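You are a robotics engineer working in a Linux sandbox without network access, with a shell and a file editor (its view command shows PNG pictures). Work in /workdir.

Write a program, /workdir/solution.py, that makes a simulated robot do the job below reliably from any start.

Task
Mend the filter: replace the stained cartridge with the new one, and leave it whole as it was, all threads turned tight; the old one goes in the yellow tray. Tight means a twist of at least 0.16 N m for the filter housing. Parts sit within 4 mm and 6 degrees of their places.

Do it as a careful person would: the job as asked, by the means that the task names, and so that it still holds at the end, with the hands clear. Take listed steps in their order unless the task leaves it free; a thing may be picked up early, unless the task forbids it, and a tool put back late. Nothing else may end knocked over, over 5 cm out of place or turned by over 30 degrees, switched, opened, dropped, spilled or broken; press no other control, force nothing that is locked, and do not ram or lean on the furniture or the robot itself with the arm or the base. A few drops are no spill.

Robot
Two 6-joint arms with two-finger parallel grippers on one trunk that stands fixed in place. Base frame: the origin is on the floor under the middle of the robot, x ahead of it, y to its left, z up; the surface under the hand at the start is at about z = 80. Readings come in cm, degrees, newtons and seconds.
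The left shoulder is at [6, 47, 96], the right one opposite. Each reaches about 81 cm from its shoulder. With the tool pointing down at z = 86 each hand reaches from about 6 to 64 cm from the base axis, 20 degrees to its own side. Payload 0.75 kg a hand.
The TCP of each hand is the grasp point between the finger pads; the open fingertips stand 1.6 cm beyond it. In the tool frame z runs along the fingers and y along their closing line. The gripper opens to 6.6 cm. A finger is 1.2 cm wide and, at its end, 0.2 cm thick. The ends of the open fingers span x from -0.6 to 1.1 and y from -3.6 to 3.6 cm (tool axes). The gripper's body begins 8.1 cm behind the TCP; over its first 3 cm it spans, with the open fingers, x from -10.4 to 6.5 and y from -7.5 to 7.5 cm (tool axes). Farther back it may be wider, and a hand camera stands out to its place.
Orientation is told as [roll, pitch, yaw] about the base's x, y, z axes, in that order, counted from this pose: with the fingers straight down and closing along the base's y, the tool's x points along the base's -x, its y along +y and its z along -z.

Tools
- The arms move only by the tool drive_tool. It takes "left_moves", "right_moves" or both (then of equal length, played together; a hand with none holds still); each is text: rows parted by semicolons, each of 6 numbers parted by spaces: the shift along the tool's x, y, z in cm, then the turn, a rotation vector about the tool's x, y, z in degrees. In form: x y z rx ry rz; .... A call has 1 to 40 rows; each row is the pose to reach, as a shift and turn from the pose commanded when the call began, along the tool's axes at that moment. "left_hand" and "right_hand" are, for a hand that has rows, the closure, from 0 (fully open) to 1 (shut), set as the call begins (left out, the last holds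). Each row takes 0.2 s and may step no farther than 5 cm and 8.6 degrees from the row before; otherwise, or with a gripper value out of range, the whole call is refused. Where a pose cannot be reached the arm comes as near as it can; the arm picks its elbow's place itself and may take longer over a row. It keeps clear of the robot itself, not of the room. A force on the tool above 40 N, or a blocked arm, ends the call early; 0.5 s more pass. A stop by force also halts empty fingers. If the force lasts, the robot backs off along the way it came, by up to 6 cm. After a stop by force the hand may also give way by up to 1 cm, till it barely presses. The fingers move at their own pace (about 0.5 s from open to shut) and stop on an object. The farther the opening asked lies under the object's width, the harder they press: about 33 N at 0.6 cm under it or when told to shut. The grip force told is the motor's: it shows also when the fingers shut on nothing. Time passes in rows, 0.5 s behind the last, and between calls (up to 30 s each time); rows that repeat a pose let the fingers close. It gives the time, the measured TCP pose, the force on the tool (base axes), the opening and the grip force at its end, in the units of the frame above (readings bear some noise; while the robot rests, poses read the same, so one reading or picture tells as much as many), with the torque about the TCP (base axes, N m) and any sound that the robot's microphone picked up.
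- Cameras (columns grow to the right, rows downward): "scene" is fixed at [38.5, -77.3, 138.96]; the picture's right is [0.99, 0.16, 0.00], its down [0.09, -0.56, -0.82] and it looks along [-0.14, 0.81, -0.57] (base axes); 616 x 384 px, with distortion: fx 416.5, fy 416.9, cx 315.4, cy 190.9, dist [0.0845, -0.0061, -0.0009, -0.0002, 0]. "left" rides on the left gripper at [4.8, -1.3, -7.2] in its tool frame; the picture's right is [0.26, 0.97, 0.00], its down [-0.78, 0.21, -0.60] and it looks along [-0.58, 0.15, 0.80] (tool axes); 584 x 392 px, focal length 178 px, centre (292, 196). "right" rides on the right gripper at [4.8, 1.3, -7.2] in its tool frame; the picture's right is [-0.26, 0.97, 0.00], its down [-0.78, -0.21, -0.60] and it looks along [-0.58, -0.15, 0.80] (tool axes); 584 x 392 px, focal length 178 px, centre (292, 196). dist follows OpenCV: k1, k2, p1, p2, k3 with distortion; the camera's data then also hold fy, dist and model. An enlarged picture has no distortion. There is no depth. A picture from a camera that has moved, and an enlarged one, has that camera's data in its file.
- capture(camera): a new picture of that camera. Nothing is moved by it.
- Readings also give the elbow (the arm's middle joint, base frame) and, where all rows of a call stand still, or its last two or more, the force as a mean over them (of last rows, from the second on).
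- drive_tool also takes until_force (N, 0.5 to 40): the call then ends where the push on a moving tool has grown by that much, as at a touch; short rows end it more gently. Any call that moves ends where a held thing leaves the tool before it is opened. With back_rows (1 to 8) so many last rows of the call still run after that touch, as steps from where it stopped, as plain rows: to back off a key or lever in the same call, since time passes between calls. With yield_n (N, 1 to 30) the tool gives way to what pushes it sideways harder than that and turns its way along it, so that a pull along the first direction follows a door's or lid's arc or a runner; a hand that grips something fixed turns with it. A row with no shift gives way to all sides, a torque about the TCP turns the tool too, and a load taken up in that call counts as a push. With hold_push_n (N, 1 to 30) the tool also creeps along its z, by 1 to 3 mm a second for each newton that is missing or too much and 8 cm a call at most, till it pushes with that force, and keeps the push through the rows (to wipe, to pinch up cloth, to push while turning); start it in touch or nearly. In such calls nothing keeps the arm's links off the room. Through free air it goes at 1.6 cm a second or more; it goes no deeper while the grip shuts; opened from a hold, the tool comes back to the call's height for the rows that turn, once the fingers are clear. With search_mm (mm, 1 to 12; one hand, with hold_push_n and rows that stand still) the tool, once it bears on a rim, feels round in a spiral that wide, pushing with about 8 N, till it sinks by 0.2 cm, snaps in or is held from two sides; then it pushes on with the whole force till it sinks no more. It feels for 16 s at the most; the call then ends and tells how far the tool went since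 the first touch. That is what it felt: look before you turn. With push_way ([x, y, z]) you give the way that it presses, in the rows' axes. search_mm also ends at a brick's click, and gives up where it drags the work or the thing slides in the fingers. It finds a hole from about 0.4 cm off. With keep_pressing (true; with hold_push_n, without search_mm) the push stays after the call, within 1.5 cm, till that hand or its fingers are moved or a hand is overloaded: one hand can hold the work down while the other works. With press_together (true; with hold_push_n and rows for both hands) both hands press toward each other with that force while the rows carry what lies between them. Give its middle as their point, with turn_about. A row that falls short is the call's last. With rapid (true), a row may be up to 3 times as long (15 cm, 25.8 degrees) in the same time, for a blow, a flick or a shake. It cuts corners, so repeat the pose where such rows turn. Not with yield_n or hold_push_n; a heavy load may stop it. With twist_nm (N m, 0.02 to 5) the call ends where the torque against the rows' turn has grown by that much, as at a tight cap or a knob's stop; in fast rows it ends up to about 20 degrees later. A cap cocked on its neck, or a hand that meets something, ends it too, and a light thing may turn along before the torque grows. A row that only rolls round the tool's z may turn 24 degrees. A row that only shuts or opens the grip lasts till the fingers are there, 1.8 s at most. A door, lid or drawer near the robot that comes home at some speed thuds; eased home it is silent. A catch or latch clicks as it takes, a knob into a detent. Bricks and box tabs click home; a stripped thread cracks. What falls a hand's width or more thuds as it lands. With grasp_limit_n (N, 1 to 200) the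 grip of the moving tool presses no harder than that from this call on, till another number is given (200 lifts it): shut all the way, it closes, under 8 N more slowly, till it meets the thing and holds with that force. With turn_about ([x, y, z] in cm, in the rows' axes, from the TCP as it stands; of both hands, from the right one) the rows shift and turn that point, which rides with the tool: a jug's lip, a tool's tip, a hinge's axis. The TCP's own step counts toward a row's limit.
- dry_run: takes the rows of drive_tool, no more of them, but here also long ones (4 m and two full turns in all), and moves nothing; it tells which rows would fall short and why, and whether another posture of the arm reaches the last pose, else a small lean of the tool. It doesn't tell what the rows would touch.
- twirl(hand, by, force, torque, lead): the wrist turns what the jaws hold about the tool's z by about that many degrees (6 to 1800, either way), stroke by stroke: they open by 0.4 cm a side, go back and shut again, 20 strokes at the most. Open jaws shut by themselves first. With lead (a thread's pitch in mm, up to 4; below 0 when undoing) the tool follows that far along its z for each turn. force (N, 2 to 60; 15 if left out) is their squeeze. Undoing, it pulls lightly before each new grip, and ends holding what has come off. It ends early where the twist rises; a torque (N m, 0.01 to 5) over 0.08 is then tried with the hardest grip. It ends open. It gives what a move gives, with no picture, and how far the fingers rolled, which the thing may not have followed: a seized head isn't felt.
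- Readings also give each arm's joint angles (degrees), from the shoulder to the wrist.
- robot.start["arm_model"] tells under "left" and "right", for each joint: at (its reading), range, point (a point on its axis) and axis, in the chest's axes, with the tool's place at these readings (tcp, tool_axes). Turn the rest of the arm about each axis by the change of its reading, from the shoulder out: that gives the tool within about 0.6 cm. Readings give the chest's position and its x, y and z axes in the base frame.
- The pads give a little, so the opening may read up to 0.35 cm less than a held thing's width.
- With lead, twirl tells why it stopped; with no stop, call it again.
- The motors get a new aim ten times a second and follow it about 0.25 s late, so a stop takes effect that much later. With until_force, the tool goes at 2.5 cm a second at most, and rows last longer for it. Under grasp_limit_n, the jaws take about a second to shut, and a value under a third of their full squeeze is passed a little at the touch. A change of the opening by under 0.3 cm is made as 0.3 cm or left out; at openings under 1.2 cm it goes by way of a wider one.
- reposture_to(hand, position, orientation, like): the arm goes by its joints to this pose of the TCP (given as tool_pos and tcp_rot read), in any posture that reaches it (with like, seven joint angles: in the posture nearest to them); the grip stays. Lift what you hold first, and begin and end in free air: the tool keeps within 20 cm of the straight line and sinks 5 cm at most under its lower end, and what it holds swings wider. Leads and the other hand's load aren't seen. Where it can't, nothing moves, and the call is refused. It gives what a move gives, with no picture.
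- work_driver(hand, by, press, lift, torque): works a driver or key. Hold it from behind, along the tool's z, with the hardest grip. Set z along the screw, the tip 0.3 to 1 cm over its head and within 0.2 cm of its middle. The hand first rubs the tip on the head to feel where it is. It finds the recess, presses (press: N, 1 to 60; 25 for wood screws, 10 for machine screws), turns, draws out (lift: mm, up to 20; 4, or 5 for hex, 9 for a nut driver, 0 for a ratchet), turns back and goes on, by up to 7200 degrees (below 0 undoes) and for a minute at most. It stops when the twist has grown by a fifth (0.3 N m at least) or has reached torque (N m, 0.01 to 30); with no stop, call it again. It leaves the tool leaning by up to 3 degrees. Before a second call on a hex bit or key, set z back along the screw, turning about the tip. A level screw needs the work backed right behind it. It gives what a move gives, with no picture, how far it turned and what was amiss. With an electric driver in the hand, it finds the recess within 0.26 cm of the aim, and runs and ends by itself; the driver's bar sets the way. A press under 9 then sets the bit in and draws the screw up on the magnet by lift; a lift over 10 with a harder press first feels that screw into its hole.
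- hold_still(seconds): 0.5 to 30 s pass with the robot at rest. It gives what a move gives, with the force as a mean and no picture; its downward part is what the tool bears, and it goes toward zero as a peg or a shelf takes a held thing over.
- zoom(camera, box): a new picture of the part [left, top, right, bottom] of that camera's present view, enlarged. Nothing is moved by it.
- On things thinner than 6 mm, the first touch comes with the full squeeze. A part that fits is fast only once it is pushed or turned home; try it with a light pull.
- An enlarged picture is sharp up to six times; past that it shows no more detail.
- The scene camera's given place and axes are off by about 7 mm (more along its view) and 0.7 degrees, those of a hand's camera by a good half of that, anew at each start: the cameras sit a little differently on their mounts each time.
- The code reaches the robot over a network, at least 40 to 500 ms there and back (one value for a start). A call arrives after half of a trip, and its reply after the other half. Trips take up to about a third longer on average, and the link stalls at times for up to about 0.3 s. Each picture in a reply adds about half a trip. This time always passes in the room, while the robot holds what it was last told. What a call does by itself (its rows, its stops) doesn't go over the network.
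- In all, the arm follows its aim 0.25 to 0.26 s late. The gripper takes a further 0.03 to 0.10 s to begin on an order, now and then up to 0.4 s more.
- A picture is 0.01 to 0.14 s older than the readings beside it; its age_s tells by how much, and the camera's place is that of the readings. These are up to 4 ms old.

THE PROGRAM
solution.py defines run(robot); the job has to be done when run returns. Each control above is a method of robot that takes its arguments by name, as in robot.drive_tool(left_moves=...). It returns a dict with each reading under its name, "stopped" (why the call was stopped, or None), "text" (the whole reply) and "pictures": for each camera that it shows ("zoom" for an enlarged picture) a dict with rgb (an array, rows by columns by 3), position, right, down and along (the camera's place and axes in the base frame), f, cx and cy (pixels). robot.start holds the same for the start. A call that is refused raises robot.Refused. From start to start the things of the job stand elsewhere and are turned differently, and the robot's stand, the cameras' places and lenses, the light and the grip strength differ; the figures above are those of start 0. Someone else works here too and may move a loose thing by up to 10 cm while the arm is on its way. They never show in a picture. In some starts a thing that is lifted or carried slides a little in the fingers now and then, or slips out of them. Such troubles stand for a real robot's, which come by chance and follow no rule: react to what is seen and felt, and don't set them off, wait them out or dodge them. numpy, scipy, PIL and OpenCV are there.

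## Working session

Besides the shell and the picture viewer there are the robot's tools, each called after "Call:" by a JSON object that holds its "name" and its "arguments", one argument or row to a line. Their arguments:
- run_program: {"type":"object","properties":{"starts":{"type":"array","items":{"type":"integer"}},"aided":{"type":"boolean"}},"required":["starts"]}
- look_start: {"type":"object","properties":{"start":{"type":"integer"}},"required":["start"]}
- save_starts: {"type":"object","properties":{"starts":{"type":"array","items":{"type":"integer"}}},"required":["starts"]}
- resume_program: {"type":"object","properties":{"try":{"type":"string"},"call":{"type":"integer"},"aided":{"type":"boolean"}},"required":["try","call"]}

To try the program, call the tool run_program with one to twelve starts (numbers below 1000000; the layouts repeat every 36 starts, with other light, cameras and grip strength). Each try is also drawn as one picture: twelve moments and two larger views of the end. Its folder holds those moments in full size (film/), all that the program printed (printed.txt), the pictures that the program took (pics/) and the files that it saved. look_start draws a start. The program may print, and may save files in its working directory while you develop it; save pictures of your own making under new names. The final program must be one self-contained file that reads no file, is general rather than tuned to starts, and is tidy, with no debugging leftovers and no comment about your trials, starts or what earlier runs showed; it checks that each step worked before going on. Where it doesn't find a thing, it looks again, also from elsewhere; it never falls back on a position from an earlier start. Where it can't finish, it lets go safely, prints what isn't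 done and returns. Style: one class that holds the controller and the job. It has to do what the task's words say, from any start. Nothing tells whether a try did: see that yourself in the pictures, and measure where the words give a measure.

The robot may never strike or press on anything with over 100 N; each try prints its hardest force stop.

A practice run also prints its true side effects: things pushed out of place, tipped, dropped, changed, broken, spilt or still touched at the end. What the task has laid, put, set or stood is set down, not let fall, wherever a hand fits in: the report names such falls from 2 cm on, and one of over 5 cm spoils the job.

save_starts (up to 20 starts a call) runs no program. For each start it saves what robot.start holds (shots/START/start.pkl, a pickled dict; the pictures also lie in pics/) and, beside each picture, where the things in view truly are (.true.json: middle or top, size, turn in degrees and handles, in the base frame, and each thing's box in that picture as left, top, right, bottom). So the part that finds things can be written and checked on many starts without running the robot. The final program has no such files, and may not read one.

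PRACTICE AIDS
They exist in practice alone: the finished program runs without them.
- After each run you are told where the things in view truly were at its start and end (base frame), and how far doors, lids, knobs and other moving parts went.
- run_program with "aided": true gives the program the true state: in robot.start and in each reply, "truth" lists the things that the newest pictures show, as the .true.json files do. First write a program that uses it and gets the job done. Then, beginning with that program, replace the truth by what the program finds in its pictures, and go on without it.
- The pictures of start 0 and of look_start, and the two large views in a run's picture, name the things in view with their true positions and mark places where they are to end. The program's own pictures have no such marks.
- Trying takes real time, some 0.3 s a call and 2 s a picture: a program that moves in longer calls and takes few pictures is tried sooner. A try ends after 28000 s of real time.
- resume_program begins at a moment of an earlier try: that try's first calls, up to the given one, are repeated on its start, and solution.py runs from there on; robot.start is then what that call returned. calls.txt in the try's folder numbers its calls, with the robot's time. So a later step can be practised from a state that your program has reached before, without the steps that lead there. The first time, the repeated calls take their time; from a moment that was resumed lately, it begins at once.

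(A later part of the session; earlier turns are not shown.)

```bash
cd /workdir && cat src/d_job.py
```

```text
# ---------------------------------------------------------------- the job

class FilterMender:
    """Works with one hand at a time while the other one watches.

    The arms' readings are off by degrees, so every picture is first placed on a chart of the counter's grain.
    That tells where the cameras, the hands and the parts truly are; all poses here are in the chart's frame."""

    def __init__(self, robot):
        self.robot = robot
        self.arms = [make_arm(robot.start, hand) for hand in ('left', 'right')]
        self.scene = make_view(robot.start['pictures']['scene'], False)
        self.housing, self.old, self.new, self.tray, self.boss, self.plate = make_parts()
        self.chart = self.bare = self.front_edge = self.tight_height = None
        self.clutter = np.zeros((0, 4))
        self.note(robot.start)

    def run(self):
        steps = [('find the filter, the new cartridge and the tray', self.survey),
                 ('unscrew the housing and set it aside', self.take_housing_off),
                 ('put the stained cartridge in the tray', lambda: self.transfer(self.old, self.tray_place)),
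                 ('fit the new cartridge', lambda: self.transfer(self.new, self.cartridge_seat)),
                 ('put the housing back', lambda: self.transfer(self.housing, self.housing_seat)),
                 ('screw the housing tight', lambda: self.persist(self.screw_tight))]
        try:
            while steps:
                steps[0][1]()
                steps.pop(0)
            print('The filter is mended.')
        except Exception as trouble:
            print(f'Stopped: {trouble}. Not done: ' + '; '.join(name for name, _ in steps) + '.')
        for arm in self.arms:
            try:
                self.let_go(arm)
                self.watch(arm, self.seat() if self.plate.pose else MIDDLE)
            except (InterruptedError, self.robot.Refused) as trouble:
                print(f'The {arm.hand} hand could not withdraw: {trouble}.')

    def persist(self, action, *arguments):
        """Do something; if it is interrupted, let go and begin again."""
        for _ in range(3):
            try:
                return action(*arguments)
            except InterruptedError:
                for arm in self.arms:
                    self.let_go(arm)
        return action(*arguments)

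    # ------------------------------------------------------------ moving

    def note(self, reply):
        for arm in self.arms:
            pose = read_pose(reply, arm.hand)
            arm.angles = solve(arm, pose, np.array(reply[arm.hand + '_joint angles'], float)[JOINTS])
            arm.width = reply[arm.hand + '_gripper_width']
            arm.twist = reply[arm.hand + '_ft_torque'] @ pose[1][:, 2]

    def tool(self, arm):
        return true_tool(arm, arm.angles, arm.errors)

    def send(self, arm, aims, **options):
        """Aim the joints at these angles, one row each; rows that would be too long are split."""
        rows = []
        for before, after in zip([arm.aim] + aims, aims):
            shift, swing = between(chain(arm, before)[0], chain(arm, after)[0])
            count = int(max(np.linalg.norm(shift) / 4.5, np.linalg.norm(turn_vector(swing)) / 7.5)) + 1
            rows += list(np.linspace(before, after, count + 1)[1:])
        while rows:
            batch, rows, origin = rows[:22], rows[22:], chain(arm, arm.aim)[0]
            steps = [between(origin, chain(arm, aim)[0]) for aim in batch]
            text = '; '.join(' '.join(f'{value:.4f}' for value in (*shift, *turn_vector(swing))) for shift, swing in steps)
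            reply = self.robot.drive_tool(**{arm.hand + '_moves': text}, **options)
            self.note(reply)
            arm.aim = arm.angles if reply['stopped'] else batch[-1]
            if reply['stopped']:
                raise InterruptedError(reply['stopped'])
            if 'out of reach' in reply['text']:
                with suppress(self.robot.Refused):
                    self.reset_aim(arm)
                raise InterruptedError(f'the {arm.hand} hand falls short')

    def reset_aim(self, arm):
        """Rows count from the commanded pose, which no reading tells; this makes it a known one."""
        pos, rot = chain(arm, arm.angles)[0]
        orientation = Rotation.from_matrix(rot @ TOOL_DOWN).as_euler('xyz', degrees=True)
        arm.aim = arm.angles
        self.note(self.robot.reposture_to(hand=arm.hand, position=pos.tolist(), orientation=orientation.tolist(),
                                          like=np.insert(arm.angles, 2, 0).tolist()))

    def drive(self, arm, poses, free=False, **options):
        """Lead the hand through true poses, each moving joint aimed ahead by its lag. In free air the lags are learnt."""
        path = [arm.angles]
        for pose in poses:
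            path.append(true_angles(arm, pose, path[-1]))
        reached, way, aims = arm.angles, np.zeros(6), []
        for angles in path[1:]:
            moved = np.abs(angles - reached) > JOINT_GRAIN
            way = np.where(moved, np.sign(angles - reached), way)
            reached = np.where(moved, angles, reached)
            aims.append(angles + np.choose(way.astype(int) + 1, [arm.lag[0], arm.lag.mean(0), arm.lag[1]]))
        self.send(arm, aims + [aims[-1], path[-1] + arm.lag.mean(0)], **options)
        if free:
            arm.lag += 0.35 * np.array([way < 0, way > 0]) * np.clip(path[-1] - arm.angles, -0.6, 0.6)

    def go(self, arm, pose, within=0.1, pace=1.0):
        """Glide to a pose through free air and close in on it; a held part is placed by its foot."""
        self.drive(arm, glide(arm, self.tool(arm), pose, pace), free=True)
        point = arm.hold if arm.load else (np.zeros(3), UPRIGHT)
        for attempt in range(16):
            off = np.linalg.norm((join(pose, point)[0] - join(self.tool(arm), point)[0]) * [1, 1, 0.6])
            if off < within * (1 + attempt / 12):
                return
            self.drive(arm, [pose], free=True)
        if off > 1.0:
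            raise InterruptedError(f'the {arm.hand} hand does not get where it should')

    def travel(self, arm, pose, within=0.2):
        """Go to a pose, over the top of things if it is not straight above or below."""
        here = self.tool(arm)
        if np.linalg.norm((pose[0] - here[0])[:2]) > 2 or np.linalg.norm(turn_vector(pose[1] @ here[1].T)) > 15:
            height = self.safe_height(arm, glide(arm, here, pose)) if arm.load else TRAVEL_HEIGHT
            for end in (here, pose):
                if end[0][2] < height - 0.5:
                    self.go(arm, raised(end, height - end[0][2]) if arm.load else overhead(arm, end), within=0.6)
        self.go(arm, pose, within)

    def sink(self, arm, pose, press):
        """Lower the hand in short steps toward a pose, till its aim lies by press under where something holds it up."""
        pos, rot = pose
        for height in np.arange(self.tool(arm)[0][2] - pos[2] - 0.35, -press - 0.5, -0.35):
            self.drive(arm, [(pos + (height + 0.15) * UP, rot), (pos + height * UP, rot)])
            if self.tool(arm)[0][2] - pos[2] - height > press:
                break
        self.relax(arm)

    def relax(self, arm):
        """Aim the joints at where they are, so that the hand presses on nothing."""
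        self.send(arm, [arm.angles + arm.lag.mean(0)] * 2)

    def jaws(self, arm, closure):
        self.send(arm, [arm.aim], **{arm.hand + '_hand': closure})

    def grip(self, arm, width):
        self.jaws(arm, 1.0)
        if abs(arm.width - width) > 0.5:
            raise InterruptedError(f'the {arm.hand} fingers did not close on their part')

    def let_go(self, arm):
        """Set down what the hand still holds where it came from, open the fingers and rise clear."""
        for _ in range(3):
            if arm.load and arm.width > 2:
                with suppress(InterruptedError):
                    self.travel(arm, raised(arm.origin, self.tool(arm)[0][2] - arm.origin[0][2]))
                    self.sink(arm, arm.origin, 0.4)
                    break
        arm.load = None
        if arm.width < OPEN - 0.3:
            self.jaws(arm, 0.0)
        if self.tool(arm)[0][2] < TRAVEL_HEIGHT - 1:
            self.go(arm, overhead(arm, self.tool(arm)), within=0.6)

    def watch(self, arm, *sites):
        """Stand back from the nearest of the sites, with the camera on it."""
        site = min(sites, key=lambda point: np.linalg.norm(point[:2] - arm.shoulder[:2]))
        way = site[:2] - arm.shoulder[:2]
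        point = arm.shoulder[:2] + unit(way) * max(np.linalg.norm(way) - 20, 22)
        pose = gripping(np.r_[point, TRAVEL_HEIGHT], bearing(arm, site), 35)
        if np.linalg.norm(pose[0] - self.tool(arm)[0]) > 3:
            self.let_go(arm)
            self.travel(arm, pose, within=1.0)

    def make_way(self, arm, *sites):
        """Have the other hand watch the sites where this one is to work."""
        other = self.arms[arm is self.arms[0]]
        if (self.tool(arm)[0][1] - self.seat()[1]) * np.sign(other.shoulder[1]) > 3:
            self.watch(arm, self.seat())
        self.watch(other, *sites)

    # ------------------------------------------------------------ seeing

    def picture(self, arm, picture):
        """A picture as a view. That of a hand's camera also tells where the arm has come to rest."""
        view = make_view(picture, arm is not None)
        if arm:
            arm.angles = solve(arm, join((view.pos, view.rot), between(arm.mount, (np.zeros(3), UPRIGHT))), arm.angles)
        return view

    def capture(self, arm):
        """A hand's picture at the pose where the arm's model puts it."""
        view = self.picture(arm, self.robot.capture(camera=arm.hand)['pictures'][arm.hand])
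        return posed(view, *true_camera(arm, arm.angles, arm.errors))

    def fix(self, arm):
        """Take a hand's picture and refine the arm's model by its true pose. Tells whether that was found."""
        guess = self.capture(arm)
        view = locate(guess, self.chart, lost=False) or locate(guess, self.chart, lost=True)
        if view is not None:
            arm.fixes = [fix for fix in arm.fixes if np.abs(fix[0] - arm.angles).max() > 2] + [(arm.angles, view)]
            self.calibrate(arm)
        arm.camera, arm.camera_at = view or guess, arm.angles
        return view is not None

    def calibrate(self, arm):
        arm.errors = least_squares(lambda errors: fix_misfit(arm, errors), arm.errors, max_nfev=8).x

    def zoom(self, arm, site, radius):
        """An enlarged picture of a site from a hand's camera or the scene's, or None if that does not face it."""
        camera = arm.camera if arm else self.scene
        centre = project(camera, site)
        if not in_picture(camera, centre):
            return None
        half = radius * camera.f[0] / ((site - camera.pos) @ camera.rot[:, 2])
        box = np.r_[np.maximum(centre - half, 0), np.minimum(centre + half, camera.rgb.shape[1::-1])]
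        reply = self.robot.zoom(camera=arm.hand if arm else 'scene', box=[int(edge) for edge in box])
        view = self.picture(arm, reply['pictures']['zoom'])
        pose = camera.pos, camera.rot
        if arm:
            pose = join(pose, between(*(true_camera(arm, angles, arm.errors) for angles in (arm.camera_at, arm.angles))))
        return posed(view, *pose)

    def look(self, site=None, radius=10.0):
        """A view from each camera: of a site, or of the whole workplace."""
        views = [self.zoom(None, *((MIDDLE, 36.0) if site is None else (site, radius)))]
        for arm in self.arms:
            wide = site is None or np.linalg.norm(site - true_camera(arm, arm.angles, arm.errors)[0]) < 2 * radius
            if wide or np.abs(arm.angles - arm.camera_at).max() > 2:
                self.fix(arm)
            views.append(arm.camera if wide else self.zoom(arm, site, radius))
        return [self.mask_fingers(view) for view in views if view is not None]

    def look_at(self, part):
        return self.look(along(part, 0.5), max(part.top / 2, part.radius) + 3)

    def mask_fingers(self, view):
        fingers = [pos + finger(arm.width, side) @ rot.T
                   for arm in self.arms for pos, rot in [self.tool(arm)] for side in (-1, 1)]
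        view.hidden = [corners for corners in fingers if ((corners - view.pos) @ view.rot[:, 2]).min() > 0.5]
        return view

    def measure(self, part, guesses, views, anywhere=False, freedom=None, frame=None):
        """The pose near one of the guesses that the views bear out best, or None if they bear out none.

        A part that may be anywhere has to show well in two views."""
        fits = []
        for guess in guesses:
            slack = freedom or (part.freedom if upright(guess) else [1.5, 1.5, 0.7, 6, 6, 15])
            pose, shares = fit_part(part, guess, views, slack, 1.5 if anywhere else 0.8, frame)
            second, best = np.sort(np.r_[0, shares])[-2:]
            if best + second > 1.05 and second > 0.4 if anywhere else best + second > 0.75:
                fits.append((sum(shares), pose))
        return max(fits, key=lambda fit: fit[0])[1] if fits else None

    def search(self, part, views):
        """A part's pose anywhere in the views, or None. Once the work has begun it may also have fallen over."""
        levels = [COUNTER] if part is self.tray else [PLATE_TOP] if part is self.boss else [COUNTER, PLATE_TOP + part.rest]
        guesses = likely_places(part, views, [(level, UPRIGHT) for level in levels])
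        if part is self.tray:
            guesses = [(pos, turn([0, 0, yaw])) for pos, _ in guesses[:3] for yaw in (0, 45, 90, 135)]
        elif part is not self.boss and self.tight_height:
            guesses += likely_places(part, views, [(level + part.radius, lying(azimuth)) for level in (COUNTER, PLATE_TOP)
                                                   for azimuth in range(0, 360, 15)], 12)
        return self.measure(part, guesses, views, anywhere=True)

    def find(self, part, views=None):
        """Bring a part's pose up to date: look where it was, then everywhere, then from elsewhere.

        Tells whether it was about where it had been, with the hands left as they were."""
        before, pose = part.pose, None
        if before is not None:
            guesses = [straightened(before)] if upright(before) else [before, reversed_ends(part)]
            pose = self.measure(part, guesses, views or self.look_at(part))
        elif views:
            pose = self.search(part, views)
        pose = pose or self.search(part, self.look())
        undisturbed = pose is not None and before is not None and np.linalg.norm(pose[0] - before[0]) < 1.0
        for aside in (0, 18, -18):
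            if pose is None:
                self.look_from_elsewhere(aside)
                pose = self.search(part, self.look())
        if pose is None:
            raise RuntimeError(f'the {part.name} is nowhere to be seen')
        part.pose = pose
< truncated lines 285-420 >
...13), (spout, 10),
                    (self.seat() + 13 * sight, 7), ((self.seat() + self.new.pose[0]) / 2, 9))
        cost = (0.15 * distance(self.seat()) + 0.15 * distance(arm.shoulder) + 0.1 * cells[:, 0]
                + 1.5 * np.maximum(0, 6.5 - room_at(self.bare, cells)) ** 2
                + 0.7 * np.maximum(0, self.front_edge + 10 - cells[:, 0]) ** 2
                + sum(np.maximum(0, keep - distance(point)) ** 2 for point, keep in keep_off))
        return cells[np.argmin(cost)]

    def tray_place(self, arm, views):
        if views:
            self.find(self.tray, views)
        return np.r_[self.tray.pose[0][:2], TRAY_FLOOR]

    def cartridge_seat(self, arm, views):
        if views:
            self.boss.pose = self.seat(), UPRIGHT
            self.find(self.boss, views)
            self.move_seat(self.boss)
        return self.seat() + self.new.rest * UP

    def housing_seat(self, arm, views):
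        if views:
            self.find(self.new, views)
            self.move_seat(self.new)
        return self.seat() + THREAD_LENGTH * UP

    # ------------------------------------------------------------ carrying parts

    def held(self, arm):
        return join(self.tool(arm), arm.hold)

    def holding(self, arm, foot, heading, lean):
        """The tool's pose that stands the held part upright on a point."""
        rot = leaning(heading, lean)
        rot = turn(np.degrees(np.cross(rot @ arm.hold[1][:, 2], UP))) @ rot
        return foot - rot @ arm.hold[0], rot

    def check_hold(self, arm, views=None):
        """See how the part sits in the fingers; it may have slid."""
        part = arm.load
        views = views or self.look(self.held(arm)[0] + (part.top / 2 - 1) * UP, part.top / 2 + 4)
        pos, rot = self.held(arm)
        guesses = [(pos - slide * rot[:, 2], rot) for slide in np.arange(0, 4.1, 0.8)]
        frame = pos + part.grip * rot[:, 2], turn([0, 0, heading_and_lean(self.tool(arm)[1])[0]])
        pose = self.measure(part, guesses, views, freedom=[0.4, 0.2, 0.6, 1.5, 3, 0.01], frame=frame)
        if pose is None:
            raise InterruptedError(f'the {part.name} is not seen in the fingers')
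        arm.hold = between(self.tool(arm), pose)

    def hover(self, arm, part, heading, lean):
        """Stand above a part and look at it again. Tells whether it is still about where it was."""
        self.travel(arm, gripping(np.r_[along(part, SIDE_GRIP)[:2], summit(part) + 3.2], heading, lean))
        return self.find(part)

    def take(self, arm, part, pose):
        self.go(arm, pose, within=0.15, pace=0.3)
        self.grip(arm, part.width)
        self.relax(arm)
        arm.load, arm.origin, arm.hold = part, self.tool(arm), between(self.tool(arm), part.pose)

    def release(self, arm):
        """Open the fingers, draw them off the part that has been set down and see how it stands."""
        part, arm.load = arm.load, None
        part.pose = self.held(arm)
        self.jaws(arm, 0.0)
        pose = self.tool(arm)
        self.go(arm, raised(pose, summit(part) + 3.2 - (pose[0] + PAD_DEPTH * pose[1][:, 2])[2]), within=0.5, pace=0.3)
        self.find(part)

    def pick(self, arm, part, heading, lean):
        """From above a part, grip it and lift it clear. Tells whether it came away."""
        foot = part.pose[0]
        pose = gripping(foot + part.grip * UP, heading, lean, part.depth)
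        tips = (pose[0] + 1.6 * pose[1][:, 2])[2] - foot[2]
        self.go(arm, raised(pose, part.shoulder + 1 - tips), pace=0.6)
        self.take(arm, part, pose)
        self.drive(arm, glide(arm, arm.origin, raised(arm.origin, 1), 0.4))
        seated = foot[2] > PLATE_TOP - 1
        if part is self.housing and seated and self.tool(arm)[0][2] < arm.origin[0][2] + 0.3:
            self.let_go(arm)
            return False
        top = self.safe_height(arm, [arm.origin]) - arm.origin[0][2]
        for rise in np.r_[np.arange(3.0, top - 1 if seated else 0, 2.0), top]:
            self.drive(arm, glide(arm, self.tool(arm), raised(arm.origin, rise), 0.4), free=True)
        self.check_hold(arm)
        return True

    def put(self, arm, part, goal, lean):
        """Carry the held part to its goal, look at both again above it and set it down. Tells whether it stands there."""
        for _ in range(4):
            foot = goal(arm, None)
            heading = self.approach(arm, part, foot, lean)[1]
            pose = self.holding(arm, foot, heading, lean)
            rise = self.safe_height(arm, [pose]) - pose[0][2]
            self.travel(arm, raised(pose, rise))
            views = self.look(foot + (rise + part.top) / 2 * UP, (rise + part.top) / 2 + 4)
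            self.check_hold(arm, views)
            if np.linalg.norm(goal(arm, views) - foot) < 1.5:
                break
        foot = goal(arm, None)
        seated = foot[2] > PLATE_TOP
        gap = SPIGOT_TOP + 0.6 - foot[2] if part is self.new else 1.2
        for height in np.linspace(gap, rise - 0.7, 5 if seated and part is self.housing else 1)[::-1]:
            self.go(arm, self.holding(arm, foot + height * UP, heading, lean), within=0.15, pace=0.6)
        self.check_hold(arm)
        self.go(arm, self.holding(arm, foot + gap * UP, heading, lean), within=0.08 if seated else 0.3)
        self.sink(arm, self.holding(arm, foot, heading, lean), 0.8 if part is self.new else 0.4)
        self.release(arm)
        off = part.pose[0] - foot
        return upright(part.pose) and np.linalg.norm(off[:2]) < 2.0 and abs(off[2]) < (0.35 if seated else 1.0)

    def transfer(self, part, goal):
        """Take a part to its goal; goal(arm, views) gives the place of its foot, anew if it is given views.

        Tells whether it got there; it does not if it is the housing and hangs on its thread."""
        for _ in range(12):
            try:
                if not upright(part.pose):
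                    if part is self.old and self.lies_in_tray(part):
                        return True
                    self.rescue(part)
                    continue
                arm, lean = self.choose(part, goal)
                heading = self.approach(arm, part, part.pose[0], lean)[1]
                self.make_way(arm, part.pose[0], goal(arm, None))
                if not self.hover(arm, part, heading, lean):
                    continue
                if not self.pick(arm, part, heading, lean):
                    return False
                if self.put(arm, part, goal, lean):
                    return True
            except InterruptedError:
                for arm in self.arms:
                    self.let_go(arm)
                self.find(part)
        raise RuntimeError(f'the {part.name} does not get to its place')

    # ------------------------------------------------------------ parts that have fallen over

    def lies_in_tray(self, part):
        ends = (np.array([along(part, 0), along(part, 1)]) - self.tray.pose[0]) @ self.tray.pose[1]
        return (np.abs(ends) < [6.5, 5.3, 3.8]).all()

    def free_spots(self, posts):
        cells = CHART_POINTS[::32, ::32].reshape(-1, 3)
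        cells = cells[(cells[:, 0] > self.front_edge + 8) & (np.linalg.norm(cells - self.seat(), axis=1) < 35)]
        return cells[np.argsort(-distances(cells, posts).min(1))[:16]]

    def rescue_ends(self, arm, part, side, lean, posts):
        """Where a hand could put a part that it has taken lying with a side grip: costs and poses of the tool."""
        standing_lean = lean + side * np.degrees(np.arccos(part.pose[1][2, 2]))
        if part is self.old:
            for yaw in (-25, 0, 25, 155, 180, 205):
                heading = turn_vector(self.tray.pose[1])[2] + yaw
                pose = gripping(self.tray_place(arm, None) + part.radius * UP, heading, standing_lean - side * 90)
                yield effort(arm, pose, self.posts(part, self.tray.pose[0]), 10), pose
            return
        for spot, aside in product(self.free_spots(posts), range(-120, 121, 20)):
            heading = bearing(arm, spot) + aside
            if abs(standing_lean) < 68:
                pose = gripping(spot + SIDE_GRIP * part.top * UP, heading, standing_lean)
                yield effort(arm, pose, posts, 10) + 10 * max(0, 7 - clearance(spot[None], posts)), pose
            else:
                point, azimuth = spot + part.radius * UP, heading + 90 * (1 - side)
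                pose = gripping(point, heading, standing_lean - side * 90)
                ends = spot + np.outer([-SIDE_GRIP, 1 - SIDE_GRIP], part.top * lying(azimuth)[:, 2])
                again = min(effort(arm, gripping(point, azimuth + more, next_lean), posts, 10)
                            for more, next_lean in ((0, -35), (180, 45)))
                yield 60 + again + effort(arm, pose, posts, 10) + 40 * max(0, part.radius + 1 - clearance(ends, posts)), pose

    def plan_rescue(self, part):
        """The arm, its grip and its last pose that best stand a lying part up, or else lay it down to suit that."""
        posts, ways = self.posts(part), []
        for arm, side, lean in product(self.arms, (1, -1), (-35, -25, 0, 15, 30, 45)):
            start = side_grip(part, side, lean)
            cost = effort(arm, start, posts, 10)
            if cost < 600:
                for more, end in sorted(self.rescue_ends(arm, part, side, lean, posts), key=lambda way: way[0])[:3]:
                    stretch = max(strain(arm, raised(pose, 12)) for pose in glide(arm, start, end))
                    ways.append((cost + more + 1000 * max(0, stretch - 1) + abs(lean) / 5, (arm, side, lean, end)))
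        cost, way = min(ways, key=lambda way: way[0], default=(np.inf, None))
        if cost > 800:
            raise RuntimeError(f'the {part.name} has fallen out of reach')
        return way

    def rescue(self, part):
        """Lay the stained cartridge in the tray, or bring another part a step nearer to standing on the counter."""
        arm, side, lean, end = self.plan_rescue(part)
        self.make_way(arm, part.pose[0], end[0])
        if self.hover(arm, part, heading_and_lean(side_grip(part, side, lean)[1])[0], lean):
            self.take(arm, part, side_grip(part, side, lean))
            self.travel(arm, raised(end, 3))
            self.sink(arm, end, 0.4)
            self.release(arm)

    # ------------------------------------------------------------ the thread

    def take_knob(self):
        """Bring the open fingers round the housing's knob. Gives the arm, its lean and how far it turns to each side."""
        for _ in range(4):
            foot = self.housing.pose[0]
            arm = min(self.arms, key=lambda arm: np.linalg.norm(foot - arm.shoulder))
            knob, heading = foot + KNOB * UP, bearing(arm, foot)
            stances = [(lean, sweep) for lean in range(0, 46, 3) for sweep in (80, 60, 45, 30)
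                       if strain(arm, gripping(knob + THREAD_LENGTH * UP, heading + sweep, lean)) < 1]
            if not stances:
                raise RuntimeError('the housing cannot be reached')
            lean, sweep = min(stances, key=lambda stance: stance[0] + 600 / stance[1])
            steep = next(lean + more for more in range(0, 90, 5)
                         if strain(arm, gripping(knob + 5 * UP, heading, lean + more)) < 0.9)
            self.make_way(arm, foot)
            if self.hover(arm, self.housing, heading, steep):
                self.move_seat(self.housing)
                knob = self.housing.pose[0] + KNOB * UP
                self.go(arm, gripping(knob + 0.3 * UP, heading, steep), within=0.2, pace=0.5)
                return arm, lean, sweep
        raise RuntimeError('the housing does not stay in its place')

    def swing(self, arm, lean, start, end, pace, lift=(0, 0), **options):
        """Turn the hand about the housing's axis, between two headings counted from the arm's bearing."""
        knob = self.housing.pose[0] + KNOB * UP
        self.drive(arm, [gripping(knob + np.interp(share, (0, 1), lift) * UP, bearing(arm, knob) + start + share * (end - start), lean)
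                         for share in eased(abs(end - start) / pace)], **options)

    def regrip(self, arm, lean, start):
        """With open fingers, go back to where a stroke starts, see where the housing is now and grip its knob."""
        heading = bearing(arm, self.seat())
        self.swing(arm, lean, heading_and_lean(self.tool(arm)[1], heading)[0] - heading, start, 7, (0.2, 0.2), free=True)
        if not self.find(self.housing):
            raise InterruptedError('the housing is not where it was')
        self.move_seat(self.housing)
        self.go(arm, gripping(self.housing.pose[0] + KNOB * UP, heading + start, lean))
        self.grip(arm, KNOB_WIDTH)

    def unscrew(self, angle):
        """Turn the housing up in strokes, by this angle at least, and see that it has risen."""
        arm, lean, sweep = self.take_knob()
        for stroke in range(1, int(900 / sweep)):
            self.regrip(arm, lean, -sweep)
            self.tight_height = self.tight_height or self.housing.pose[0][2]
            self.swing(arm, lean, -sweep, sweep, 5)
            self.jaws(arm, 0.0)
            if 2 * sweep * stroke > angle:
                self.swing(arm, lean, sweep, 0, 7, (0.3, 0.3), free=True)
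                self.find(self.housing)
                if self.housing.pose[0][2] > self.tight_height + 0.7 * THREAD_LENGTH:
                    return
        raise RuntimeError('the housing does not come loose')

    def take_housing_off(self):
        for angle in (360 * THREAD_LENGTH / THREAD_PITCH + 70, 180, 360):
            self.persist(self.unscrew, angle)
            self.old.pose = self.seat() + self.old.rest * UP, UPRIGHT
            self.find(self.new)
            self.find(self.tray)
            if self.transfer(self.housing, self.parking_place):
                return
        raise RuntimeError('the housing does not come off its thread')

    def screw_tight(self):
        """Turn the housing down in strokes; near its seat go in small steps and read the twist after each."""
        arm, lean, sweep = self.take_knob()
        for _ in range(int(900 / sweep)):
            self.regrip(arm, lean, sweep)
            at, twist = sweep, 0.0
            step = 360 * (self.housing.pose[0][2] - self.tight_height) / THREAD_PITCH - 130
            while at > -sweep and twist < TIGHT:
                end = max(-sweep, at - max(step, np.interp(twist, (0.08, 0.3), (8, 2))))
                self.swing(arm, lean, at, end, 5, [-0.1 - (sweep - angle) * THREAD_PITCH / 360 for angle in (at, end)])
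                at, step, twist = end, 0, -arm.twist / np.cos(np.radians(lean))
            self.relax(arm)
            self.jaws(arm, 0.0)
            if twist >= TIGHT:
                self.find(self.housing)
                if self.housing.pose[0][2] < self.tight_height + 0.15:
                    return
        raise RuntimeError('the housing does not get tight')


def run(robot):
    FilterMender(robot).run()
```

```bash
cd /workdir && sed -n 280,425p src/d_job.py
```

```text
                self.look_from_elsewhere(aside)
                pose = self.search(part, self.look())
        if pose is None:
            raise RuntimeError(f'the {part.name} is nowhere to be seen')
        part.pose = pose
        return undisturbed

    def look_from_elsewhere(self, aside):
        site = (self.seat() if self.plate.pose else MIDDLE) + [0, aside, 0]
        busy = [self.tool(arm)[0] for arm in self.arms if arm.load]
        for arm in sorted(self.arms, key=lambda arm: -aside * arm.shoulder[1]):
            if not arm.load:
                self.watch(arm, site, *busy)

    def survey(self):
        """Chart the counter from several poses of both hands, learn the arms' errors and find the parts."""
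        rounds = [((33, 27, 107), 35, 0), ((30, 22, 107), -105, 0), ((37, 24, 105), -50, 30), ((30, 22, 106), -35, 10)]
        shots = []
        for arm in self.arms:
            self.reset_aim(arm)
        for number, (point, heading, lean) in enumerate(rounds):
            for arm, side in zip(self.arms, (1, -1)):
                self.travel(arm, gripping(np.array(point) * [1.0, side, 1.0], heading * side, lean), within=1.0)
            if number == 0:
                overview = self.zoom(None, MIDDLE, 32.0)
            shots += [(arm, arm.angles, self.mask_fingers(self.capture(arm))) for arm in self.arms]
        views, placed = [overview], []
        for _ in range(2):
            for shot in [shot for shot in shots if not any(shot is done for done in placed)]:
                view = locate(shot[2], draw_chart(views), lost=True)
                if view is not None:
                    views.append(view)
                    placed.append(shot)
        if any(sum(shot[0] is arm for shot in placed) < 2 for arm in self.arms):
            raise RuntimeError('the hands\' cameras do not find their place over the counter')
        for _ in range(2):
            views = adjust(views, [overview] + [shot[2] for shot in placed], [(0.7, 0.5)] + [(0.8, 4.0)] * len(placed))
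        self.adopt(views, placed)
        self.find(self.housing, views)
        for arm in self.arms:
            self.watch(arm, self.housing.pose[0])
            if self.fix(arm):
                views.append(self.mask_fingers(arm.camera))
                placed.append((arm, arm.angles, arm.camera))
        scale = self.true_scale()
        views = [rescaled(view, scale) for view in views]
        self.adopt(views, placed)
        self.bare = bare_counter(views)
        self.find(self.new, views)
        self.find(self.tray, views)
        foot = np.r_[self.housing.pose[0][:2], PLATE_TOP]
        yaw = min(range(0, 360, 5), key=lambda yaw: room_at(
            self.bare, foot + 0.9 * self.plate.pieces[0] @ turn([0, 0, yaw]).T).mean())
        self.plate.pose = fit_part(self.plate, (foot, turn([0, 0, yaw])), views, self.plate.freedom, 1.5)[0]
        width = self.bare.mean(1)
        self.front_edge = CHART_ORIGIN[0] + CELL * np.argmax(width > 0.3 * width.max())
        cells = CHART_POINTS[::16, ::16][self.bare[::16, ::16] == 0]
        cells = cells[(cells[:, 0] > self.front_edge + 3) & (distances(cells, self.posts()).min(1) > 3.5)]
        self.clutter = np.c_[cells[:, :2], np.tile([1.0, CLUTTER_TOP], (len(cells), 1))]

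    def true_scale(self):
        """By how much the chart has to be stretched for the housing to stand at its known height."""
        self.find(self.housing)
        views, scale = self.look_at(self.housing), 1.0
        height = np.mean([arm.camera.pos[2] for arm in self.arms]) - COUNTER + 5
        for _ in range(5):
            self.housing.pose = fit_part(self.housing, self.housing.pose, [rescaled(view, scale) for view in views],
                                         self.housing.freedom, 0.5)[0]
            scale = np.clip(scale + (PLATE_TOP - self.housing.pose[0][2]) / height, 0.95, 1.05)
        return scale

    def adopt(self, views, shots):
        """Take these views, the scene camera's first, as the truth that later pictures are placed by."""
        self.chart = draw_chart(views)
        self.scene = posed(self.scene, views[0].pos, views[0].rot)
        for arm in self.arms:
            arm.fixes = [(shot[1], view) for shot, view in zip(shots, views[1:]) if shot[0] is arm]
            arm.camera_at, arm.camera = arm.fixes[-1]
            self.calibrate(arm)
            self.calibrate(arm)

    def seat(self):
        return self.plate.pose[0]

    def move_seat(self, part):
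        """The base is loose, so its place follows from whatever was last seen on it."""
        if not upright(part.pose) or part.pose[0][2] < PLATE_TOP - 1:
            raise RuntimeError(f'the {part.name} is no longer on the base')
        foot, axes = np.r_[part.pose[0][:2], PLATE_TOP], self.plate.pose[1]
        if np.linalg.norm(foot - self.seat()) > 2:
            guesses = [(foot, turn([0, 0, yaw]) @ axes) for yaw in range(-60, 61, 20)]
            axes = (self.measure(self.plate, guesses, self.look(foot, 14.0), anywhere=True) or self.plate.pose)[1]
        self.plate.pose = foot, axes

    # ------------------------------------------------------------ planning

    def posts(self, without=None, around=None):
        """What is in the way, as upright posts, leaving out a part and whatever stands right at a point."""
        seat, axes = self.plate.pose
        posts = [[*along(part, share)[:2], part.radius, summit(part)] for share in (0.2, 0.5, 0.8)
                 for part in (self.housing, self.old, self.new) if part is not without and part.pose]
        posts.append([*self.tray.pose[0][:2], 7.0, summit(self.tray)])
        posts = np.r_[posts, np.c_[seat[:2] + BASE_POSTS[:, :2] @ axes[:2, :2].T, BASE_POSTS[:, 2:]], self.clutter]
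        return posts if around is None else posts[np.linalg.norm(posts[:, :2] - around[:2], axis=1) > 1]

    def safe_height(self, arm, poses):
        """The least height of the TCP at which, in all these poses, the hand and its load pass over everything."""
        posts, heights = self.posts(arm.load), []
        shape = np.r_[FINGERS, PALM, arm.hold[0] + arm.load.points @ arm.hold[1].T]
        for pos, rot in poses:
            points = np.r_[pos[:2], 0] + shape @ rot.T
            ground = np.where(distances(points, posts) < ROOM, posts[:, 3], COUNTER + 1).max(1)
            heights.append((ground + ROOM - points[:, 2]).max())
        return max(heights)

    def approach(self, arm, part, foot, lean):
        """The cost and the heading of the best way to hold a part at a place and at carrying height above it."""
        posts = self.posts(part, foot)
        headings = bearing(arm, foot) + np.array([0, 15, -15, 30, -30, 50, -50, 70, -70])
        return min((effort(arm, gripping(foot + part.grip * UP, heading, lean, part.depth), posts, CARRY_HEIGHT - foot[2]), heading)
                   for heading in headings)

    def choose(self, part, goal):
        """The arm and the lean of its fingers that suit both ends of a part's way."""
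        ways = [(lean + sum(self.approach(arm, part, foot, lean)[0] for foot in (part.pose[0], goal(arm, None))), k, lean)
                for k, arm in enumerate(self.arms) for lean in range(0, 61, 5)]
        cost, k, lean = min(ways)
        if cost > 400:
            raise RuntimeError(f'the {part.name} cannot be reached')
        return self.arms[k], lean

    def parking_place(self, arm, views):
        """A bare spot of the counter near the filter, on the arm's side and out of everything's way."""
        cells = CHART_POINTS[::4, ::4].reshape(-1, 3)

        def distance(point):
            return np.linalg.norm(cells[:, :2] - point[:2], axis=1)

        sight = unit(arm.shoulder - self.seat())
        spout = self.seat()[:2] + self.plate.pose[1][:2, :2] @ BASE_POSTS[-1, :2]
        keep_off = ((self.seat(), 14), (self.new.pose[0], 13), (self.tray.pose[0], 13), (spout, 10),
                    (self.seat() + 13 * sight, 7), ((self.seat() + self.new.pose[0]) / 2, 9))
        cost = (0.15 * distance(self.seat()) + 0.15 * distance(arm.shoulder) + 0.1 * cells[:, 0]
                + 1.5 * np.maximum(0, 6.5 - room_at(self.bare, cells)) ** 2
                + 0.7 * np.maximum(0, self.front_edge + 10 - cells[:, 0]) ** 2
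                + sum(np.maximum(0, keep - distance(point)) ** 2 for point, keep in keep_off))
```

```bash
cd /workdir && cat src/a_geom.py
```

```text
"""Replace the cartridge of a counter-top water filter with two light, compliant arms."""
from contextlib import suppress
from itertools import product
from types import SimpleNamespace

import cv2
import numpy as np
from scipy.optimize import least_squares
from scipy.spatial.transform import Rotation

# Lengths are in cm and angles in degrees. A pose is a pair (position, rotation matrix).
COUNTER = 80.0
UP = np.array([0.0, 0.0, 1.0])
MIDDLE = np.array([40.0, 0.0, COUNTER])
TOOL_DOWN = np.diag([-1.0, 1.0, -1.0])
UPRIGHT = np.eye(3)
OPEN = 6.6
PAD_DEPTH = 0.7
SIDE_GRIP = 0.55

# The filter: its heights, its thread, and its base as upright posts (x, y, radius, top) in the plate's frame.
PLATE_TOP = COUNTER + 3.0
SPIGOT_TOP = COUNTER + 5.8
TRAY_FLOOR = COUNTER + 0.4
KNOB = 13.1
KNOB_WIDTH = 4.1
THREAD_PITCH = 0.3
THREAD_LENGTH = 0.6
TIGHT = 0.42
BASE_POSTS = np.array([[0.0, 0.0, 2.6, SPIGOT_TOP], [0.0, 0.0, 6.0, PLATE_TOP], [0.0, -4.3, 6.0, PLATE_TOP],
                       *[[x, y, 1.0, COUNTER + 14.1] for x, y in ((3.0, -7.5), (3.5, -10.0), (4.0, -12.5))]])

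# Moving about: the room kept round a carried part, and the heights that clear the things on the counter.
ROOM = 2.5
CLUTTER_TOP = COUNTER + 10.0
CARRY_HEIGHT = COUNTER + 16.5
TRAVEL_HEIGHT = COUNTER + 21.0

# The joints that move, and a first guess of how far each trails its aim: LAG_MIDDLE give or take LAG_PLAY.
JOINTS = [0, 1, 3, 4, 5, 6]
LAG_MIDDLE = np.array([0.0, -0.7, -0.55, 0.0, 0.0, 0.0])
LAG_PLAY = np.array([0.22, 0.7, 0.5, 0.18, 0.12, 0.3])
JOINT_GRAIN = np.array([0.06, 0.08, 0.1, 0.2, 0.2, 0.3])

# The chart is a top view of the counter's grain; its rows run along x, its columns along y.
CELL = 0.125
CHART_ORIGIN = np.array([18.0, -55.0])
CHART_SHAPE = (496, 920)


# ---------------------------------------------------------------- geometry

def turn(vector):
    return Rotation.from_rotvec(np.radians(vector)).as_matrix()


def turn_vector(rotation):
    return np.degrees(Rotation.from_matrix(rotation).as_rotvec())


def unit(vector):
    return vector / np.linalg.norm(vector, axis=-1, keepdims=True)


def join(outer, inner):
    return outer[0] + outer[1] @ inner[0], outer[1] @ inner[1]


def between(outer, pose):
    """The pose as told in the frame of another."""
    return outer[1].T @ (pose[0] - outer[0]), outer[1].T @ pose[1]


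def raised(pose, by):
    return pose[0] + by * UP, pose[1]


def upright(pose):
    return pose[1][2, 2] > 0.8


def straightened(pose):
    return pose[0], turn(np.degrees(np.cross(pose[1][:, 2], UP))) @ pose[1]


def leaning(heading, lean):
    """Tool axes with the fingers leaning out of the vertical toward a heading, closing line level."""
    return turn([0, 0, heading]) @ turn([0, -lean, 0]) @ TOOL_DOWN


def make_view(picture, on_hand):
    axes = np.array([picture['right'], picture['down'], picture['along']], float).T
    dist = picture.get('dist')
    return SimpleNamespace(
        rgb=np.asarray(picture['rgb']), pos=np.array(picture['position'], float),
        rot=Rotation.from_matrix(axes).as_matrix(),
        f=np.array([picture['f'], picture.get('fy') or picture['f']]),
        centre=np.array([picture['cx'], picture['cy']]) - 0.5,
        dist=None if dist is None else np.array(dist, float), on_hand=on_hand, hidden=(), tints={})


def posed(view, pos, rot):
    return SimpleNamespace(**{**vars(view), 'pos': pos, 'rot': rot})


def nudged(view, step):
    return posed(view, view.pos + step[:3], turn(step[3:6]) @ view.rot)


def rescaled(view, scale):
    return posed(view, MIDDLE + (view.pos - MIDDLE) * scale, view.rot)


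def project(view, points):
    """Pixels of points; what lies behind the camera lands far outside the picture."""
    local = (points - view.pos) @ view.rot
    flat = np.clip(local[..., :2] / np.maximum(local[..., 2:], 1e-3), -9, 9)
    if view.dist is not None:
        k1, k2, p1, p2, k3 = view.dist
        x, y = flat[..., 0], flat[..., 1]
        r2 = np.minimum(x * x + y * y, 2.0)
        gain = 1 + r2 * (k1 + r2 * (k2 + r2 * k3))
        flat = np.stack([x * gain + 2 * p1 * x * y + p2 * (r2 + 2 * x * x),
                         y * gain + 2 * p2 * x * y + p1 * (r2 + 2 * y * y)], -1)
    return flat * view.f + view.centre


def rays(view, pixels):
    flat = (np.asarray(pixels, float) - view.centre) / view.f
    if view.dist is not None:
        flat = cv2.undistortPoints(flat.reshape(-1, 1, 2), np.eye(3), view.dist).reshape(flat.shape)
    return unit(np.concatenate([flat, np.ones_like(flat[..., :1])], -1) @ view.rot.T)


def on_level(view, pixels, height=COUNTER):
    way = rays(view, pixels)
    return view.pos + way * (height - view.pos[2]) / np.minimum(way[..., 2:], -1e-3)


def in_picture(view, pixels, margin=1):
    rows, cols = view.rgb.shape[:2]
    return ((pixels >= margin) & (pixels <= [cols - 1 - margin, rows - 1 - margin])).all(-1)


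def sample(image, pixels):
    grid = np.asarray(pixels, np.float32)
    values = cv2.remap(image, grid.reshape(len(grid), -1, 2), None, cv2.INTER_LINEAR,
                       borderMode=cv2.BORDER_REPLICATE)
    return values.reshape(grid.shape[:-1] + image.shape[2:])


def blur(image, sigma):
    return cv2.GaussianBlur(image, (0, 0), sigma)


# ---------------------------------------------------------------- where a camera truly is

def cell_points(cells, height=COUNTER):
    flat = CHART_ORIGIN + CELL * np.asarray(cells, float)
    return np.concatenate([flat, np.full_like(flat[..., :1], height)], -1)


CHART_POINTS = cell_points(np.moveaxis(np.indices(CHART_SHAPE), 0, -1))


def grain(view):
    """The counter's grain as this view shows it from above, and how sharp it is in each cell."""
    pixels = project(view, CHART_POINTS).astype(np.float32)
    a, b = np.gradient(pixels, axis=(0, 1))
    area = np.abs(a[..., 0] * b[..., 1] - a[..., 1] * b[..., 0])
    sharp = area / (np.sqrt((a * a + b * b).sum(-1)) + 1e-6) * in_picture(view, pixels)
    light = np.log(cv2.cvtColor(view.rgb, cv2.COLOR_RGB2GRAY).astype(np.float32) + 12)
    top = sample(blur(light, 0.5), pixels)
    band = blur(top, 0.8) - blur(top, 3.5)
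    return band / np.sqrt(blur(band * band, 6) + 0.03 ** 2), np.where(sharp > 0.16, sharp, 0)


def match_grain(view, chart, reach, most=220):
    """Pixels of the view and the points of the chart whose grain they show."""
    top, sharp = grain(view)
    half, reach = 14, int(reach / CELL)
    side = 2 * half + 1
    usable = cv2.erode(sharp, np.ones((side - 6, side - 6), np.uint8), borderValue=0)
    usable *= cv2.blur((np.abs(top) > 0.45).astype(np.float32), (side, side)) > 0.3
    usable[:half], usable[-half:], usable[:, :half], usable[:, -half:] = 0, 0, 0, 0
    cells = np.argwhere(usable[::12, ::12] > 0) * 12
    luck = np.random.default_rng(0).random(len(cells))
    cells = cells[np.argsort(luck / np.minimum(usable[tuple(cells.T)], 1) ** 1.5)[:most]]
    padded = np.pad(chart, half + reach)
    seen, found = [], []
    for i, j in cells:
        score = cv2.matchTemplate(padded[i:i + side + 2 * reach, j:j + side + 2 * reach],
                                  top[i - half:i + half + 1, j - half:j + half + 1], cv2.TM_CCOEFF_NORMED)
        _, best, _, (v, u) = cv2.minMaxLoc(score)
        if best > 0.42 and 0 < u < 2 * reach and 0 < v < 2 * reach:
            peak = [0.5 * (lo - hi) / (lo + hi - 2 * best - 1e-9)
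                    for lo, hi in (score[[u - 1, u + 1], v], score[u, [v - 1, v + 1]])]
            seen.append((i, j))
            found.append(np.array([i + u - reach, j + v - reach]) + peak)
    if not seen:
        return np.zeros((0, 2)), np.zeros((0, 3))
    return project(view, cell_points(seen)), cell_points(found)


def agreeing_turn(view, pixels, points):
    """The turn of the camera that most matches agree on, and which ones these are."""
    seen, wanted = rays(view, pixels), unit(points - view.pos)
    best, agree = np.eye(3), np.zeros(len(seen), bool)
    for pair in np.random.default_rng(0).integers(len(seen), size=(150, 2)):
        left, _, right = np.linalg.svd(wanted[pair].T @ seen[pair])
        rotation = left @ np.diag([1, 1, np.linalg.det(left @ right)]) @ right
        near = np.linalg.norm(seen @ rotation.T - wanted, axis=1) < 0.02
        if np.trace(rotation) > 2.94 and near.sum() > agree.sum():
            best, agree = rotation, near
    return best, agree


def locate(view, chart, lost):
    """The view at the pose where it fits the chart, or None if it shows too little of the counter."""
    for span in ((5.0, 1.2, 0.5) if lost else (1.0, 0.5)):
        pixels, points = match_grain(view, chart, span)
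        if len(pixels) < 8:
            return None
        guess, rough = view, span > 2
        if rough:
            rotation, agree = agreeing_turn(view, pixels, points)
            if agree.sum() < 6:
                return None
            guess, pixels, points = posed(view, view.pos, rotation @ view.rot), pixels[agree], points[agree]
        trust = np.repeat([1.0, 0.05] if rough else [0.2, 0.05] if lost else [2.0, 1.0], 3)

        def misfit(step):
            return np.r_[(project(nudged(guess, step), points) - pixels).ravel(), step * trust]

        fit = least_squares(misfit, np.zeros(6), loss='cauchy', f_scale=1.0 if rough else 0.4)
        view = nudged(guess, fit.x)
    view.spread = 0.3 * np.sqrt(np.diag(np.linalg.inv(fit.jac.T @ fit.jac)))
    good = np.linalg.norm(fit.fun[:-6].reshape(-1, 2), axis=1) < 0.8
    return view if good.sum() >= max(15, len(good) / 3) else None


def draw_chart(views):
    total, weight = np.zeros((2,) + CHART_SHAPE, np.float32)
    for view in views:
        top, sharp = grain(view)
        busy = np.clip(cv2.blur((np.abs(top) > 0.45).astype(np.float32), (11, 11)) * 2, 0, 1)
        share = np.minimum(sharp, 1) ** 2 * busy ** 3
        total += share * top
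        weight += share
    return total / (weight + 0.01)


def adjust(views, given, spreads):
    """Move all views together till they agree on a flat counter, staying near their given poses."""
    links = []
    for b, fixed in enumerate(views):
        chart = draw_chart([fixed])
        for a in range(b):
            pixels, points = match_grain(views[a], chart, 1.0, 120)
            if len(pixels) >= 12:
                links.append((a, b, pixels, project(fixed, points)))

    def misfit(steps):
        moved = [nudged(view, step) for view, step in zip(views, steps.reshape(-1, 6))]
        errors = [(on_level(moved[a], here) - on_level(moved[b], there))[:, :2].ravel() / 0.05
                  for a, b, here, there in links]
        errors = [np.sign(e) * np.sqrt(np.log1p(e * e)) for e in errors]
        priors = [np.r_[(view.pos - start.pos) / spread[0], turn_vector(view.rot @ start.rot.T) / spread[1]]
                  for view, start, spread in zip(moved, given, spreads)]
        return np.concatenate(errors + priors)

    steps = least_squares(misfit, np.zeros(6 * len(views)), max_nfev=40).x.reshape(-1, 6)
    return [nudged(view, step) for view, step in zip(views, steps)]
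```

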